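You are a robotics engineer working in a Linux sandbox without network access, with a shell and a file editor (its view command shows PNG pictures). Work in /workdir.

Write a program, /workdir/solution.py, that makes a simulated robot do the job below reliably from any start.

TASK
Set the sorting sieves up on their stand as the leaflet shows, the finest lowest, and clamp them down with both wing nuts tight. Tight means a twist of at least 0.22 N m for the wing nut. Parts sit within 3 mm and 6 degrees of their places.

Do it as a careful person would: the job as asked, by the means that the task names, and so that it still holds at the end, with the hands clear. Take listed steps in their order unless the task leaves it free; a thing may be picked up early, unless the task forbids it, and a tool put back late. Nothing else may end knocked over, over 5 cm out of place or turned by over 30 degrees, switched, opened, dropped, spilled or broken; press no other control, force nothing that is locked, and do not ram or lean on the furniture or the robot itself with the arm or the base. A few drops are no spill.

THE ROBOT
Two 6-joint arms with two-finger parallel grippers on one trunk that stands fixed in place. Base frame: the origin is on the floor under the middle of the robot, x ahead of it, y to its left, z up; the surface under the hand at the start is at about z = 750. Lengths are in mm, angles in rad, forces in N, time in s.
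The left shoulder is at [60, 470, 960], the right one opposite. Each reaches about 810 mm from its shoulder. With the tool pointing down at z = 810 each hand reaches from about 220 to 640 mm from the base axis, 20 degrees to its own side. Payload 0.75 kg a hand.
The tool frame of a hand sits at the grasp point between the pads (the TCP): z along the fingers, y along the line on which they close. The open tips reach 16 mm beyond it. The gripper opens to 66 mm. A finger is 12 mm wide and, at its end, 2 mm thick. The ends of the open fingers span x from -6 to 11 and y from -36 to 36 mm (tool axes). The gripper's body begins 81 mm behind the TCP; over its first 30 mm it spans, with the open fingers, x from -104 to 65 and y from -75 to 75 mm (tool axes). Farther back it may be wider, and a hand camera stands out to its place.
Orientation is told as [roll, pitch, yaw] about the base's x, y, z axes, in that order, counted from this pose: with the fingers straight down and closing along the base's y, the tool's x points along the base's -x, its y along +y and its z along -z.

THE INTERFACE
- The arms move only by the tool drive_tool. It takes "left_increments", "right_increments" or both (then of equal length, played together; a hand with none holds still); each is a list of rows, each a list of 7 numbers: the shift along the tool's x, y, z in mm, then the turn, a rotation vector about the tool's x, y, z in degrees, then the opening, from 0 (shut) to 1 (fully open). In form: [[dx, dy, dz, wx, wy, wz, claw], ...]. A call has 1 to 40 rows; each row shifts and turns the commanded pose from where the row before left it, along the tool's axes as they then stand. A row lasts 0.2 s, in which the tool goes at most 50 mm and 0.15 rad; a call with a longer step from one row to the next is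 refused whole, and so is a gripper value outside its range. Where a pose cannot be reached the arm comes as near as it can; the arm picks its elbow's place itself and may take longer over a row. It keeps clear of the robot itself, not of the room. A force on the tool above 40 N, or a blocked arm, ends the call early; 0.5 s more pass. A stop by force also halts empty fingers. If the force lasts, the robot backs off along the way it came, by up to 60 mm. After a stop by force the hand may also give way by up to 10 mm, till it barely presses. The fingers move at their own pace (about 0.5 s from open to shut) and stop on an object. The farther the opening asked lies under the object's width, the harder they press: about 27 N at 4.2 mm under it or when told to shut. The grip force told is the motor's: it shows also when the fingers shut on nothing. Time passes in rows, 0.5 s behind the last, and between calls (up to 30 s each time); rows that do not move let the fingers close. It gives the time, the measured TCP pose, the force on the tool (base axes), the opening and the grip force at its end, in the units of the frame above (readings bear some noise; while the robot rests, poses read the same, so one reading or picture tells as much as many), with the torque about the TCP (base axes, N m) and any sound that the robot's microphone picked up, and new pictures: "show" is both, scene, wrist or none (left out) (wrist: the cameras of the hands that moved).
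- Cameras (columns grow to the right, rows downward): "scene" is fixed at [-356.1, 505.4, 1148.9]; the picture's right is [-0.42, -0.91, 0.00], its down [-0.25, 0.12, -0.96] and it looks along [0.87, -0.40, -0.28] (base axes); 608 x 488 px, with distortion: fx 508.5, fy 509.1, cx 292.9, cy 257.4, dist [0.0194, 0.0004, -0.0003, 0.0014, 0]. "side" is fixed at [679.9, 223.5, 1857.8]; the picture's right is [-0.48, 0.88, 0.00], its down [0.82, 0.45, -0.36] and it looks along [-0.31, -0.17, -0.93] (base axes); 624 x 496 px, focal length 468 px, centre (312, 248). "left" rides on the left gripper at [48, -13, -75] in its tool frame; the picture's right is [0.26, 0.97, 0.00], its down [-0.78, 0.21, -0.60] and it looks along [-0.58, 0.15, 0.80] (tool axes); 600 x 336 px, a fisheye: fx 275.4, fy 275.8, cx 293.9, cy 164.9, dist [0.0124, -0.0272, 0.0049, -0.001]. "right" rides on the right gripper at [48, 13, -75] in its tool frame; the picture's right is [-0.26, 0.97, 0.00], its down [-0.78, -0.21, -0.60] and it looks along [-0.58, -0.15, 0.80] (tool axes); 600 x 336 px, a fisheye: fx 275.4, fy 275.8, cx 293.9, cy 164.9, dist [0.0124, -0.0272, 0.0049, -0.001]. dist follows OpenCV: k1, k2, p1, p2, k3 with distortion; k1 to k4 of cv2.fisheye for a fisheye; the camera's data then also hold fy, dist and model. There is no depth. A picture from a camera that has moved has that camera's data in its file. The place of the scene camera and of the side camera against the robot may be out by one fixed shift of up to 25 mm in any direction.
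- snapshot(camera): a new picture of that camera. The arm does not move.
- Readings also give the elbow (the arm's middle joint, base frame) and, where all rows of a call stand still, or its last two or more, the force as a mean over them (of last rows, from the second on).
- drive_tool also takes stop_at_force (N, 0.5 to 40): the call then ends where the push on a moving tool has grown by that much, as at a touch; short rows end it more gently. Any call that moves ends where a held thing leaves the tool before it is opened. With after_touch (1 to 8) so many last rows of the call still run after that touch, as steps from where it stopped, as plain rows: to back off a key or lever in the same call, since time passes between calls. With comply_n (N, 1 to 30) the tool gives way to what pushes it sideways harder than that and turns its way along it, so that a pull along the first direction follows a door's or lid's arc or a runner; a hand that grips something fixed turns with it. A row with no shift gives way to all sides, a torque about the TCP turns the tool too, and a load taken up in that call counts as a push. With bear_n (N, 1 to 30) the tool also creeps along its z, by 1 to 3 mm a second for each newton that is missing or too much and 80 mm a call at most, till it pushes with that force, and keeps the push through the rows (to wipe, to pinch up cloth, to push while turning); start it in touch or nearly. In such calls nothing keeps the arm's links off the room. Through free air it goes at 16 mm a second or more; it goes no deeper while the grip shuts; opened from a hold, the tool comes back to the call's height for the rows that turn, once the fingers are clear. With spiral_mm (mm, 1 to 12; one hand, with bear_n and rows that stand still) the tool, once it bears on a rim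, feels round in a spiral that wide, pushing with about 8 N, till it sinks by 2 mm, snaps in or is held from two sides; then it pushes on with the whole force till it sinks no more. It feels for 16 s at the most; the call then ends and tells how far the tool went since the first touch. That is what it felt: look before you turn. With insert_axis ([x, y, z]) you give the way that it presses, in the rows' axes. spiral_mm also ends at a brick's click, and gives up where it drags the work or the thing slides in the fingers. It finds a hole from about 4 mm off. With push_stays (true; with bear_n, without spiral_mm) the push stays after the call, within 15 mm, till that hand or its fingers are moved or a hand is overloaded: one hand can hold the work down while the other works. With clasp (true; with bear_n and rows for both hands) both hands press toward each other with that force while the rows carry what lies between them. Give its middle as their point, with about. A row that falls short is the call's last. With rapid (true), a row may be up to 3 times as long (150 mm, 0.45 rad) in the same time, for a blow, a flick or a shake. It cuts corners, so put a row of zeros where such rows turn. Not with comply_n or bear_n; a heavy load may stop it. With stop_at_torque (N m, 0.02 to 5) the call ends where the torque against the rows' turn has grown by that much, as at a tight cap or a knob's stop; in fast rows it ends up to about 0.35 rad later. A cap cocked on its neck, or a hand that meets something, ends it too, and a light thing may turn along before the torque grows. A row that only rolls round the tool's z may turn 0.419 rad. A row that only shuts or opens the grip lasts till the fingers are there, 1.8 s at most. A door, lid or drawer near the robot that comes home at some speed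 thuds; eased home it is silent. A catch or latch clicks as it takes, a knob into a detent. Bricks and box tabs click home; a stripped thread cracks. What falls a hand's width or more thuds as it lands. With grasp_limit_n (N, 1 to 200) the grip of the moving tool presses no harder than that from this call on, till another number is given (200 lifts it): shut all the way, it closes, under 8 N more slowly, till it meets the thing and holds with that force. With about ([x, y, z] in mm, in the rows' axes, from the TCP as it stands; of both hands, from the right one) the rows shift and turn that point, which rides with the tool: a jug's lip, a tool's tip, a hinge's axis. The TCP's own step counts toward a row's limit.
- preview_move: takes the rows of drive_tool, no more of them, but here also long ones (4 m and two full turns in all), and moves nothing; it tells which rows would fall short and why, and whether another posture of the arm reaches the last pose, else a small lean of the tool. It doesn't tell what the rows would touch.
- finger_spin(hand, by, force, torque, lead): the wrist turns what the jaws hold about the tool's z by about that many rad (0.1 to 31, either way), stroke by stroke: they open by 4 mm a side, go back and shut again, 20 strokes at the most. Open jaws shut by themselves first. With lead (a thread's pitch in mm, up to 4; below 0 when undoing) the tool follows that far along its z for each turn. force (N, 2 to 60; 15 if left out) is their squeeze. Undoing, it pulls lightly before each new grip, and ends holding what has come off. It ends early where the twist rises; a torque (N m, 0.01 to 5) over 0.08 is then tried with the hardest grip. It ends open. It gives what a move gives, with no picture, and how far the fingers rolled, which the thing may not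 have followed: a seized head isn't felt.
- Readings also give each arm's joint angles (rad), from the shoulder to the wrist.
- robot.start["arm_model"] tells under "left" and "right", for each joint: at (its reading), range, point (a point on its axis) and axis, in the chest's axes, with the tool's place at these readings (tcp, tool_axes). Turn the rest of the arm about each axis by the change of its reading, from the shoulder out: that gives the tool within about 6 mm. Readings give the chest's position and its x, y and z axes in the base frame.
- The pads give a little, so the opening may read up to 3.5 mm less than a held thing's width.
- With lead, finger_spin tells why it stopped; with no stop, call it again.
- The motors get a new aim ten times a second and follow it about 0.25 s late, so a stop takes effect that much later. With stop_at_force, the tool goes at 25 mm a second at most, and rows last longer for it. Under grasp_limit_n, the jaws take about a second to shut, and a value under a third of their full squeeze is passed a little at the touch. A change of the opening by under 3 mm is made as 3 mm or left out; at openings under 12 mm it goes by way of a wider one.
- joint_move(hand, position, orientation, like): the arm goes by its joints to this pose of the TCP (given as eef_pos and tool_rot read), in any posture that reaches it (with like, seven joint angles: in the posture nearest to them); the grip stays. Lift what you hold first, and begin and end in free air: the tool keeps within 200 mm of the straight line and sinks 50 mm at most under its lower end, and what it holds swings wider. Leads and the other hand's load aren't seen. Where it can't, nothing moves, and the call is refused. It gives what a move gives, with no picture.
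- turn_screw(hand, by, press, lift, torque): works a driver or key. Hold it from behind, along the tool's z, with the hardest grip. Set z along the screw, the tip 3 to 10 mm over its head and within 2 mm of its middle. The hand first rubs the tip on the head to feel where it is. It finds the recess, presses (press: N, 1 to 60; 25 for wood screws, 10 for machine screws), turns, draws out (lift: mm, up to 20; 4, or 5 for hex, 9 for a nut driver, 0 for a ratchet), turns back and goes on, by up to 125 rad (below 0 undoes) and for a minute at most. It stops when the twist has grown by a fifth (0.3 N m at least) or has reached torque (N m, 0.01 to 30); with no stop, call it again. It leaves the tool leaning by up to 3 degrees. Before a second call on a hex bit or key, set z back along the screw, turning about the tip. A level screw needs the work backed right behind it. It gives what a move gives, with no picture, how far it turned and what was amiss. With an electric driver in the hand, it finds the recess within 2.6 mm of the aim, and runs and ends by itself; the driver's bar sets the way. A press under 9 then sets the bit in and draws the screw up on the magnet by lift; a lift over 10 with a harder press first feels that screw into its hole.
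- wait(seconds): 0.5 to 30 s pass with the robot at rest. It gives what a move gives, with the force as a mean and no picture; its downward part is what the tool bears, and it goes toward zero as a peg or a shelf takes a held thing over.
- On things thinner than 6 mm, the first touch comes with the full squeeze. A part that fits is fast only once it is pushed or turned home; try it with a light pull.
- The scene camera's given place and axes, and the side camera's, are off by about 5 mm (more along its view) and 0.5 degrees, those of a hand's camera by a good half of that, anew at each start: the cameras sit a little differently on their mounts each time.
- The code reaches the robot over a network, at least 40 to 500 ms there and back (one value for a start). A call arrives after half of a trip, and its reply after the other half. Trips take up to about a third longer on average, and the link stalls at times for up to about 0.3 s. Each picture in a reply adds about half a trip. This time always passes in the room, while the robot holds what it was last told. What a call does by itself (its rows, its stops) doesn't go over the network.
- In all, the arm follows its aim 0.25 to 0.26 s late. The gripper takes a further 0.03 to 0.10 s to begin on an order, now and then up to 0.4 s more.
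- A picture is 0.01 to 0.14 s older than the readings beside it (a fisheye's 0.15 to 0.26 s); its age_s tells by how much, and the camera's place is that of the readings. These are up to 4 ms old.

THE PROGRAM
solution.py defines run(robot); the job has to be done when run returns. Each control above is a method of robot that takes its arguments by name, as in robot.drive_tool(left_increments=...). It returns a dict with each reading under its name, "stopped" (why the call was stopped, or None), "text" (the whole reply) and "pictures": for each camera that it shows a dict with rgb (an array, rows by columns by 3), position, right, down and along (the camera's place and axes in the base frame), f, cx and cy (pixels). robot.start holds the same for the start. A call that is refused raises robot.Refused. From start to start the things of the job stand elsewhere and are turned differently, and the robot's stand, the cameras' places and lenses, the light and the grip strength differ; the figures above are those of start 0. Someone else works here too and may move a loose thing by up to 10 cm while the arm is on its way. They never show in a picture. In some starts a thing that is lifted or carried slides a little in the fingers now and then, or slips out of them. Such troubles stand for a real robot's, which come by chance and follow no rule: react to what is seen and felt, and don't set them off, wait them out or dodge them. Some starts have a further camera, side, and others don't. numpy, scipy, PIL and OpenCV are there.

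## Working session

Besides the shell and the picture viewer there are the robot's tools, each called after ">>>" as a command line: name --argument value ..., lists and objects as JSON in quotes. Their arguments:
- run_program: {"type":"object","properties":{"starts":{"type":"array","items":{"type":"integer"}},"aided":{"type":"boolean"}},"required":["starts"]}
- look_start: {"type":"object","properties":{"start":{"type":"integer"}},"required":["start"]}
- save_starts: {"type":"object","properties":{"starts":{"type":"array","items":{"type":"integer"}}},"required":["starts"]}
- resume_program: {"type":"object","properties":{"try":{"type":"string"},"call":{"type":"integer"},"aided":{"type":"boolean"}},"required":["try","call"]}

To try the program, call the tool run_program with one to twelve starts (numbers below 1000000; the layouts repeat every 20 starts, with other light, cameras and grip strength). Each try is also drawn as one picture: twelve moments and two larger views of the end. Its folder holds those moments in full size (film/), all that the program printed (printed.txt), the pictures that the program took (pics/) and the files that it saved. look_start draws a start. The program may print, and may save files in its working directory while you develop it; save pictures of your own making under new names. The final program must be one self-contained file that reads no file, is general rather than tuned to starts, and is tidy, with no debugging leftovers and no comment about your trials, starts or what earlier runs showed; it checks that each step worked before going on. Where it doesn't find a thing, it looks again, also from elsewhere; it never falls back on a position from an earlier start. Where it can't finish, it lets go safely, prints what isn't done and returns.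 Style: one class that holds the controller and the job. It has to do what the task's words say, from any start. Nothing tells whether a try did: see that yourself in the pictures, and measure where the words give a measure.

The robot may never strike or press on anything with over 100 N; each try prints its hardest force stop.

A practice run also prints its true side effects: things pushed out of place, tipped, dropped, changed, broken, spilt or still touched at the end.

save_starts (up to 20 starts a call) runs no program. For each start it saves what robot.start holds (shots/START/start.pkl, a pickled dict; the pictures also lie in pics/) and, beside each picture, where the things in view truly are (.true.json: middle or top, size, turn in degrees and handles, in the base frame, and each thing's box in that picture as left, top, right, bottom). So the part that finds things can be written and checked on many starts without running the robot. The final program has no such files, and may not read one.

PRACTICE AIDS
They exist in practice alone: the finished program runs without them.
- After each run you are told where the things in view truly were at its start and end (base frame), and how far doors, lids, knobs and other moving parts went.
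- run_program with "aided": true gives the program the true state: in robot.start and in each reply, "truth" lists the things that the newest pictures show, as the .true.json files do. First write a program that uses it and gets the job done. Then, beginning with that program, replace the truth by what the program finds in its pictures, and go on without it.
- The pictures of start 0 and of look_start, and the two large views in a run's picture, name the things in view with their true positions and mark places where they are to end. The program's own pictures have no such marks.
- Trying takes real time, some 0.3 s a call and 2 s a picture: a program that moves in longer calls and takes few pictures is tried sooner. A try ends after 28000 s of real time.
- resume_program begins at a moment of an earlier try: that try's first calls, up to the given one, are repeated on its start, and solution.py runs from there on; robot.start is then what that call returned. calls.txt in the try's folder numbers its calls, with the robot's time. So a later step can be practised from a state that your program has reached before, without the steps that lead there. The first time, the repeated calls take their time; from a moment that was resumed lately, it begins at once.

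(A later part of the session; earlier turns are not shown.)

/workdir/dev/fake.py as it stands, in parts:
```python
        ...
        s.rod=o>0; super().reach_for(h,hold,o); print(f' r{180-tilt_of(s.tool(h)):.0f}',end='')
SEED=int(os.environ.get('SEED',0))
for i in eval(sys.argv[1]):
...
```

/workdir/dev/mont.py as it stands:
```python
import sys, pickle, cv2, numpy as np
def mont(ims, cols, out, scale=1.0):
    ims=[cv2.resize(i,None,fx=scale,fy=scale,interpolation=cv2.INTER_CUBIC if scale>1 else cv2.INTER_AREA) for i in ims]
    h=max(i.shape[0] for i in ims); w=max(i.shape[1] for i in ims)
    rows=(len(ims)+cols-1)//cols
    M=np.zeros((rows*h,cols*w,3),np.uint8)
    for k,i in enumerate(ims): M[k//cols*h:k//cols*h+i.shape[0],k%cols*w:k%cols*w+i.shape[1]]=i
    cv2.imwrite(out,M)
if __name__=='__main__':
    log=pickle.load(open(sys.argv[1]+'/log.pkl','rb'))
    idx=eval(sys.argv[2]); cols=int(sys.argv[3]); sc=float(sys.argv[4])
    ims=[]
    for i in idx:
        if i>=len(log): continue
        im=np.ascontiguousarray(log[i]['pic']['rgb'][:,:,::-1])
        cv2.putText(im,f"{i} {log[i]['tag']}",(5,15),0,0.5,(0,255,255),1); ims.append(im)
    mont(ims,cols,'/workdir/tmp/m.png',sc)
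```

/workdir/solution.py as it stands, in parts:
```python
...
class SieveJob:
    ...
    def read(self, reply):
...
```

```bash
cd /workdir; sed 's/^SEED=int/def _follow(s,h,path,*a,**k):\n    arm=s.arms[h]\n    if arm.held and len(path)>5:\n        P=np.array([(s.tool(h,q)@arm.grip)[:3,3] for q in [arm.q]+list(path)]); L=carry(inverse(s.board.T),P)\n        if norm(P[0]-P[-1])>45: print(f" [x{P[0,0]:.0f}>{P[:,0].min():.0f}<{P[:,0].max():.0f} z{P[:,2].max():.0f} n{len(path)}]",end="")\n        if os.environ.get("V") and arm.held.kind=="nut": print(P.round().astype(int).tolist())\n    return SieveJob.follow(s,h,path,*a,**k)\nDry.follow=_follow\nDry.clamp=lambda s:None\nDry.work=lambda s:s.assemble()\nSEED=int/' dev/fake.py > dev/fake_carry.py; head -12 dev/lib.py | cut -c1-200; (V=1 timeout 200 python3 dev/fake_carry.py "[3]" > tmp/c0.txt 2>&1; timeout 300 python3 dev/fake_carry.py "[1,4,5,7,8,12,13,14,16]" > tmp/c1.txt 2>&1) & timeout 450 python3 dev/fake_carry.py "[0,2,6,9,10,11,15,17,18,19]" > tmp/c2.txt 2>&1; wait; cat tmp/c0.txt tmp/c1.txt tmp/c2.txt
```

```text
import os
os.environ['OMP_NUM_THREADS']=os.environ['OPENBLAS_NUM_THREADS']='1'
import glob,sys,pickle,time,json
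open('/workdir/tmp/all.py','w').write(''.join(open(_f).read() for _f in sorted(glob.glob('/workdir/src/*.py'))))
exec(compile(open('/workdir/tmp/all.py').read(),'/workdir/tmp/all.py','exec'))
exec(compile(open('/workdir/dev/tools.py').read(),'/workdir/dev/tools.py','exec'))
sys.path.insert(0,'/workdir/dev')
from mont import mont
3: cap:r1.5 [x498>431<525 z834 n22] fis:l1.2 [x458>427<525 z866 n18] mes:l1.0 [x373>373<525 z954 n20] cos:l0.7 [x574>478<577 z977 n21] sil:l0.8 [x393>393<525 z1003 n28] cly:l1.7 [x410>410<525 z930 n21] win:r1.2 [x460>423<460 z832 n34][[460, -100, 798], [460, -100, 798], [460, -101, 798], [459, -101, 797], [458, -102, 797], [457, -103, 796], [456, -104, 796], [455, -105, 796], [454, -106, 796], [452, -107, 796], [451, -108, 796], [449, -108, 797], [447, -108, 797], [445, -109, 798], [444, -109, 798], [442, -109, 799], [440, -108, 800], [438, -107, 802], [436, -106, 803], [434, -105, 804], [432, -103, 806], [430, -101, 808], [429, -99, 810], [427, -97, 812], [426, -94, 815], [425, -92, 818], [424, -89, 821], [424, -86, 824], [423, -83, 828], [423, -80, 832], [423, -77, 827], [423, -77, 806], [423, -77, 793], [423, -77, 787], [423, -78, 785]]
 win:r0.8 [x423>423<525 z976 n21][[423, -78, 791], [423, -77, 793], [424, -75, 797], [426, -72, 804], [429, -68, 813], [432, -63, 825], [436, -58, 838], [439, -54, 851], [443, -50, 865], [448, -46, 880], [452, -42, 895], [457, -38, 911], [461, -35, 928], [466, -32, 945], [471, -30, 963], [478, -28, 976], [497, -27, 958], [513, -27, 942], [520, -28, 935], [523, -28, 931], [525, -28, 930], [525, -28, 929]]
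[[525, -28, 920], [525, -28, 919], [525, -28, 918], [525, -28, 917], [525, -28, 916], [525, -28, 915], [525, -28, 914]]
 win:l2.3 [x355>355<413 z837 n21][[355, 37, 798], [355, 38, 797], [356, 40, 795], [359, 44, 792], [362, 48, 789], [365, 51, 787], [369, 55, 786], [373, 57, 786], [378, 59, 786], [382, 60, 788], [387, 60, 790], [393, 59, 794], [399, 56, 800], [405, 51, 807], [409, 44, 816], [412, 35, 826], [413, 24, 837], [413, 22, 813], [413, 22, 798], [413, 22, 792], [413, 22, 789], [413, 22, 788]]
 win:l0.7 [x413>413<525 z929 n15][[413, 22, 791], [413, 22, 799], [414, 21, 815], [415, 20, 839], [415, 21, 871], [419, 25, 902], [445, 37, 909], [467, 49, 914], [484, 59, 918], [497, 68, 921], [509, 76, 925], [515, 81, 926], [520, 84, 928], [523, 87, 928], [525, 88, 929], [525, 88, 929]]
[[525, 88, 920], [525, 88, 919], [525, 88, 918], [525, 88, 917], [525, 88, 916], [525, 88, 915], [525, 88, 914]]
    185 calls 679 s; cpu 14
1: cap:r1.8 [x579>453<580 z841 n14] cap:l1.3 [x452>452<575 z837 n16] fis:l1.1 [x450>450<575 z867 n23] mes:l1.6 [x524>434<579 z964 n26] cos:l0.7 [x608>527<611 z982 n23] sil:l0.9 [x458>458<575 z1003 n33] cly:l2.1 [x464>464<575 z933 n29] win:r2.3 win:r1.7 [x462>462<575 z976 n40] win:r1.0 [x417>404<463 z842 n21] win:r1.6 [x463>463<466 z791 n12] win:l1.0 [x463>406<575 z965 n51]    209 calls 751 s; cpu 17
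4: cap:r2.0 [x579>481<580 z895 n28] fis:l1.3 [x447>447<575 z989 n36] mes:l1.4 [x425>425<575 z948 n24] cos:l0.9 [x580>530<583 z980 n25] sil:l1.1 [x469>469<575 z949 n43] cly:l2.1 [x460>460<575 z930 n25] win:l1.1 [x647>560<647 z798 n58] win:l0.8 [x563>563<575 z963 n21] win:r2.6 win:r1.2 [x462>462<575 z971 n22]    187 calls 698 s; cpu 13
5: cap:r0.6 [x475>367<475 z958 n32] fis:r1.1 [x320>320<475 z864 n19] mes:r0.4 [x357>357<475 z893 n40] cos:l0.9 [x480>429<492 z977 n27] sil:l1.1 [x345>345<475 z1003 n27] cly:r1.4 [x360>360<475 z930 n21] win:l2.0 win:l0.8 win:l0.8 [x423>422<475 z974 n23] win:r1.8 [x393>383<405 z798 n47] win:r0.4 [x383>383<476 z976 n28]    199 calls 741 s; cpu 23
7: cap:r1.1 [x530>412<530 z836 n25] fis:r1.3 [x361>361<525 z867 n18] mes:r0.5 [x404>404<525 z955 n30] cos:l1.2 [x545>482<547 z978 n29] sil:l1.4 [x408>408<525 z1076 n33] cly:r1.5 [x368>368<525 z932 n24] win:r1.1 [x561>453<561 z834 n34] win:r0.8 [x503>454<525 z930 n44] win:r3.0 win:r0.8 win:r0.9 [x413>413<525 z976 n19]    201 calls 745 s; cpu 21
8: cap:r1.7 [x579>481<579 z893 n27] fis:l1.7 [x474>474<575 z867 n21] mes:r1.1 [x475>475<575 z1018 n34] cos:l1.2 [x590>527<593 z982 n27] sil:l1.4 [x474>474<575 z1004 n30] cly:r2.2 [x460>460<575 z978 n19] win:r2.5 [x506>463<506 z798 n30] win:r0.8 [x463>463<575 z971 n21] win:r1.3 [x449>449<470 z799 n40] win:r1.5 [x462>462<575 z1033 n31]    186 calls 700 s; cpu 15
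12: cap:r1.1 [x480>371<481 z841 n28] fis:l1.1 [x322>322<475 z922 n40] mes:r0.6 [x463>427<475 z966 n23] cos:l0.7 [x508>431<511 z977 n27] sil:l0.9 [x320>320<475 z1009 n32] cly:r1.5 [x360>360<475 z930 n21] win:r2.3 [x297>297<363 z791 n22] win:r1.3 win:r0.6 [x363>363<475 z929 n18] win:r1.7 [x379>368<381 z798 n55] win:r0.9 [x373>373<475 z930 n24]    200 calls 738 s; cpu 22
13: cap:r0.7 [x430>319<430 z894 n34] fis:r0.3 [x300>300<425 z865 n20] mes:r0.3 [x325>317<425 z893 n35] cos:l1.1 [x430>381<445 z981 n32] sil:l1.2 [x315>315<425 z1065 n31] cly:r1.3 [x310>260<426 z978 n29] win:r1.6 [x435>386<435 z978 n48] win:r2.5 [x289>289<315 z894 n43] win:r0.5 [x313>313<425 z975 n38]    176 calls 693 s; cpu 16
14: cap:r2.2 [x552>480<575 z835 n25] fis:l1.2 [x440>436<575 z923 n39] mes:r1.5 [x442>442<575 z1016 n32] cos:l0.9 [x602>533<605 z979 n24] sil:l1.1 [x457>457<575 z1003 n44] cly:r3.9 [x442>393<519 z840 n20] cly:r3.0 [x519>465<575 z1030 n39] win:l3.3 [x577>463<579 z903 n39] win:l1.8 win:l0.8 [x462>462<575 z971 n20] win:r2.1 [x392>392<463 z835 n24] win:r1.0 [x463>463<575 z975 n35]    215 calls 808 s; cpu 19
16: cap:r1.1 [x580>451<580 z897 n26] fis:r1.4 [x531>438<575 z866 n24] mes:r0.6 [x536>481<575 z893 n31] cos:r0.6 [x434>434<575 z917 n16] sil:r2.7 [x414>372<575 z951 n34] cly:r1.6 [x428>428<575 z974 n19] win:r0.5 [x390>390<575 z978 n32] win:r0.6 [x418>391<465 z889 n28] win:r0.9 [x463>463<575 z975 n26]    174 calls 655 s; cpu 11
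0: cap:r1.1 [x480>367<480 z837 n26] fis:l1.2 [x511>390<511 z923 n47] mes:r0.5 [x366>366<475 z954 n40] cos:l0.7 [x374>374<475 z920 n27] sil:l0.9 [x302>302<475 z1009 n31] cly:r1.5 [x360>360<475 z930 n21] win:r4.5 [x467>413<467 z846 n38] win:r1.1 [x413>336<413 z844 n35] win:r0.5 [x373>373<475 z974 n22] win:r2.0 [x331>320<363 z833 n22] win:r0.8 [x363>363<475 z975 n29]    198 calls 752 s; cpu 18
2: cap:r1.1 [x480>364<480 z837 n25] fis:l1.1 [x327>327<475 z863 n22] mes:r0.6 [x303>303<475 z891 n28] cos:l0.7 [x488>475<506 z978 n28] sil:l0.9 [x312>312<475 z1011 n33] cly:r1.6 [x341>341<475 z930 n30] win:r4.1 [x504>403<504 z798 n28] win:r1.8 win:r0.5 [x372>372<475 z929 n23] win:r1.6 [x397>385<397 z835 n22] win:r0.8 [x393>393<475 z978 n27]    196 calls 728 s; cpu 18
6: cap:r1.1 [x530>413<530 z836 n24] fis:r1.2 [x424>383<525 z865 n18] mes:r0.5 [x377>377<525 z892 n24] cos:l1.2 [x549>481<551 z979 n29] sil:l1.4 [x459>427<525 z1010 n29] cly:r1.5 [x410>410<525 z930 n23] win:r1.4 [x446>423<446 z798 n25] win:r0.8 [x423>410<423 z797 n39] win:r0.5 [x413>413<525 z930 n20] win:r0.7 [x372>365<413 z832 n26] win:r0.8 [x413>413<525 z976 n32]    199 calls 725 s; cpu 29
9: cap:r1.1 [x480>366<480 z837 n25] fis:l1.2 [x355>338<475 z920 n38] mes:r0.5 [x353>353<475 z895 n32] cos:l0.7 [x491>428<498 z977 n28] sil:l0.9 [x353>353<475 z1011 n34] cly:r1.5 [x360>360<475 z930 n21] win:l1.4 win:l0.9 [x443>413<475 z1103 n45] win:r1.0 [x369>359<373 z798 n34] win:r0.4 [x373>373<475 z979 n32]    188 calls 722 s; cpu 16
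10: cap:r1.5 [x529>431<529 z835 n25] fis:l1.2 [x352>352<525 z866 n26] mes:r1.1 [x395>395<525 z892 n48] cos:l0.6 [x468>427<525 z923 n30] sil:l0.9 [x353>353<525 z1001 n32] cly:l1.6 [x410>410<525 z930 n21] win:l1.1 [x514>472<514 z800 n35] win:l0.6 [x473>473<525 z978 n48] win:r0.8 [x378>369<413 z828 n27] win:r0.7 [x413>413<526 z970 n26]    191 calls 738 s; cpu 15
11: cap:r1.1 [x480>371<480 z836 n26] fis:l1.1 [x313>313<475 z922 n39] mes:r0.5 [x365>365<475 z949 n33] cos:l0.7 [x534>475<537 z981 n27] sil:l0.9 [x318>318<475 z1010 n34] cly:r1.5 [x360>360<475 z930 n21] win:l1.4 win:l0.6 [x433>426<475 z929 n26] win:r0.6 [x312>312<363 z798 n33] win:r0.5 [x363>363<476 z978 n25]    189 calls 733 s; cpu 15
15: cap:r1.1 [x480>364<480 z837 n25] fis:l1.1 [x366>355<475 z921 n41] mes:r0.6 [x303>303<475 z890 n28] cos:l0.7 [x520>471<520 z966 n29] sil:l0.9 [x318>318<475 z1011 n34] cly:r1.5 [x338>338<475 z931 n21] win:r3.0 win:r0.7 [x413>373<413 z797 n42] win:r0.5 [x373>373<475 z929 n21] win:r0.9 [x388>334<388 z847 n34] win:r0.8 [x383>383<475 z976 n25]    200 calls 754 s; cpu 21
17: cap:r0.8 [x480>369<480 z958 n39] fis:r1.2 [x448>354<475 z864 n21] mes:r0.4 [x386>386<475 z952 n43] cos:l1.0 [x500>429<505 z978 n26] sil:l1.1 [x346>346<475 z1002 n27] cly:r1.4 [x360>360<475 z930 n21] win:r12.4 [x490>315<490 z848 n64] win:r0.9 [x372>292<373 z840 n26] win:r0.8 [x363>363<475 z976 n32] win:r0.7 [x328>328<363 z798 n31] win:r0.7 [x363>363<475 z976 n28]    199 calls 751 s; cpu 16
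18: cap:r1.1 [x480>370<480 z836 n25] fis:l1.1 [x375>359<475 z920 n42] mes:r0.5 [x319>319<475 z892 n25] cos:l0.7 [x501>454<501 z963 n30] sil:l0.9 [x349>349<475 z1007 n31] cly:r1.7 [x339>292<475 z1034 n41] win:r1.2 [x489>453<489 z798 n43] win:r1.0 [x453>343<475 z930 n46] win:r0.7 [x406>389<406 z799 n35] win:r0.8 [x393>393<475 z1100 n32]    189 calls 740 s; cpu 16
19: cap:r1.1 [x480>370<480 z836 n25] fis:l1.2 [x375>336<475 z991 n46] mes:r0.5 [x335>335<475 z954 n32] cos:l0.7 [x480>428<490 z979 n28] sil:l0.9 [x330>330<475 z1010 n28] cly:r1.5 [x360>360<475 z930 n21] win:r1.1 [x485>418<485 z930 n43] win:r0.9 [x401>393<410 z799 n32] win:r0.8 [x393>393<475 z977 n27]    174 calls 679 s; cpu 15
```

View /workdir/runs/044_start317/film.png

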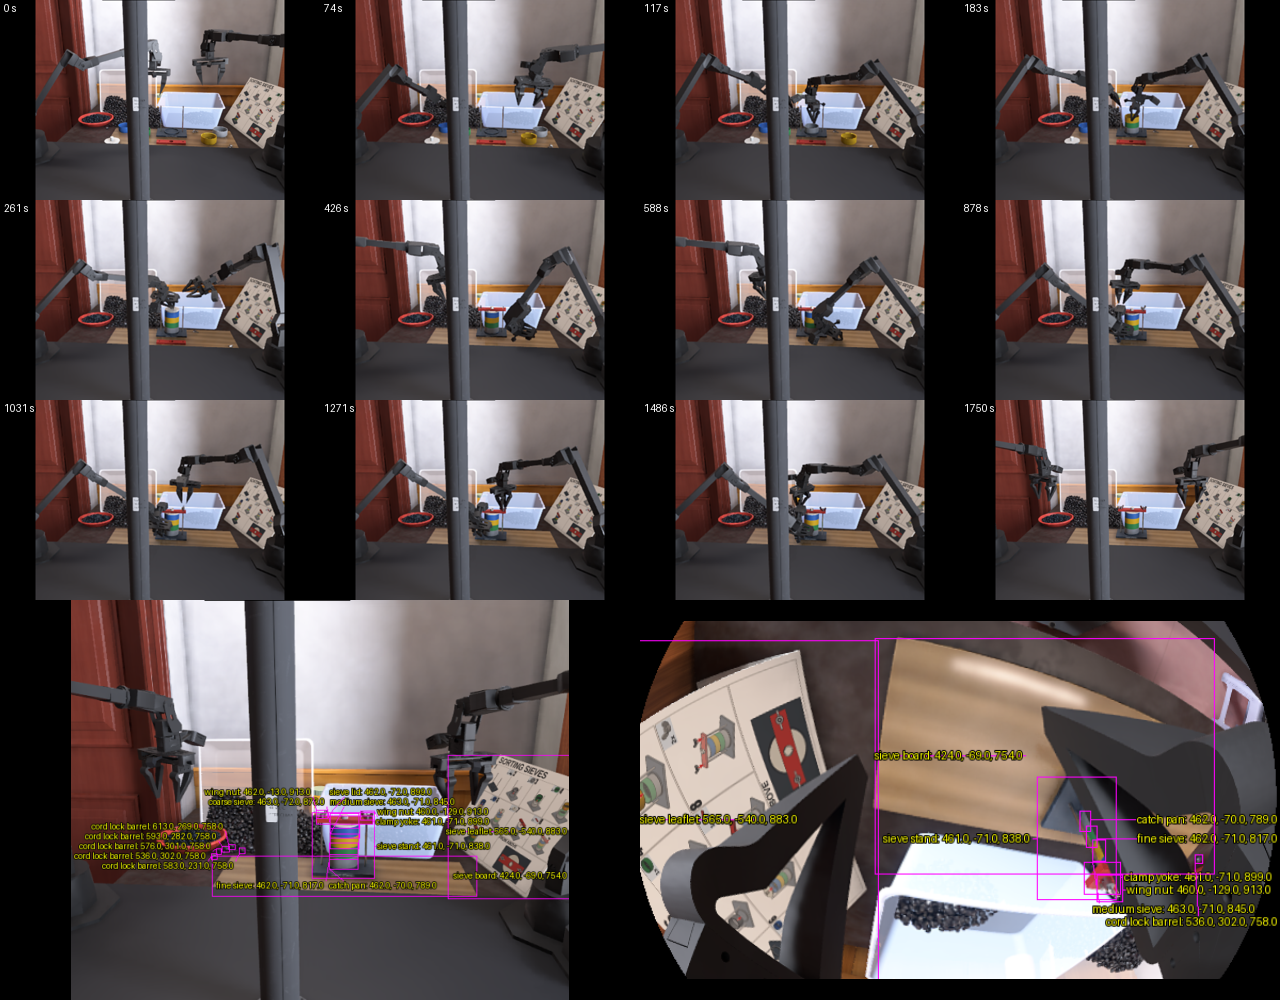

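```bash
cd /workdir; cmp solution.py runs/044_start317/solution.py && echo same; python3 -c "import ast;ast.parse(open('solution.py').read());print('ok')"; grep -c . solution.py; grep -h "Setback\|binds" runs/044_start3{00,02,05,07,09,10,11,13,15,17,19}/printed.txt | cut -c1-110
```

```text
same
ok
1679
Setback: the sieve lid is no longer where it was.
Setback: the medium sieve is no longer where it was.
Setback: the catch pan is no longer where it was.
Setback: the right arm was stopped: stopped in row 6 (right hand): the held thing left the tool; the commanded
Setback: the wing nut has not stayed where it was put.
Setback: the right arm was stopped: stopped in row 28 (right hand): the held thing left the tool; the commande
A wing nut binds after 6.1 turns.
```

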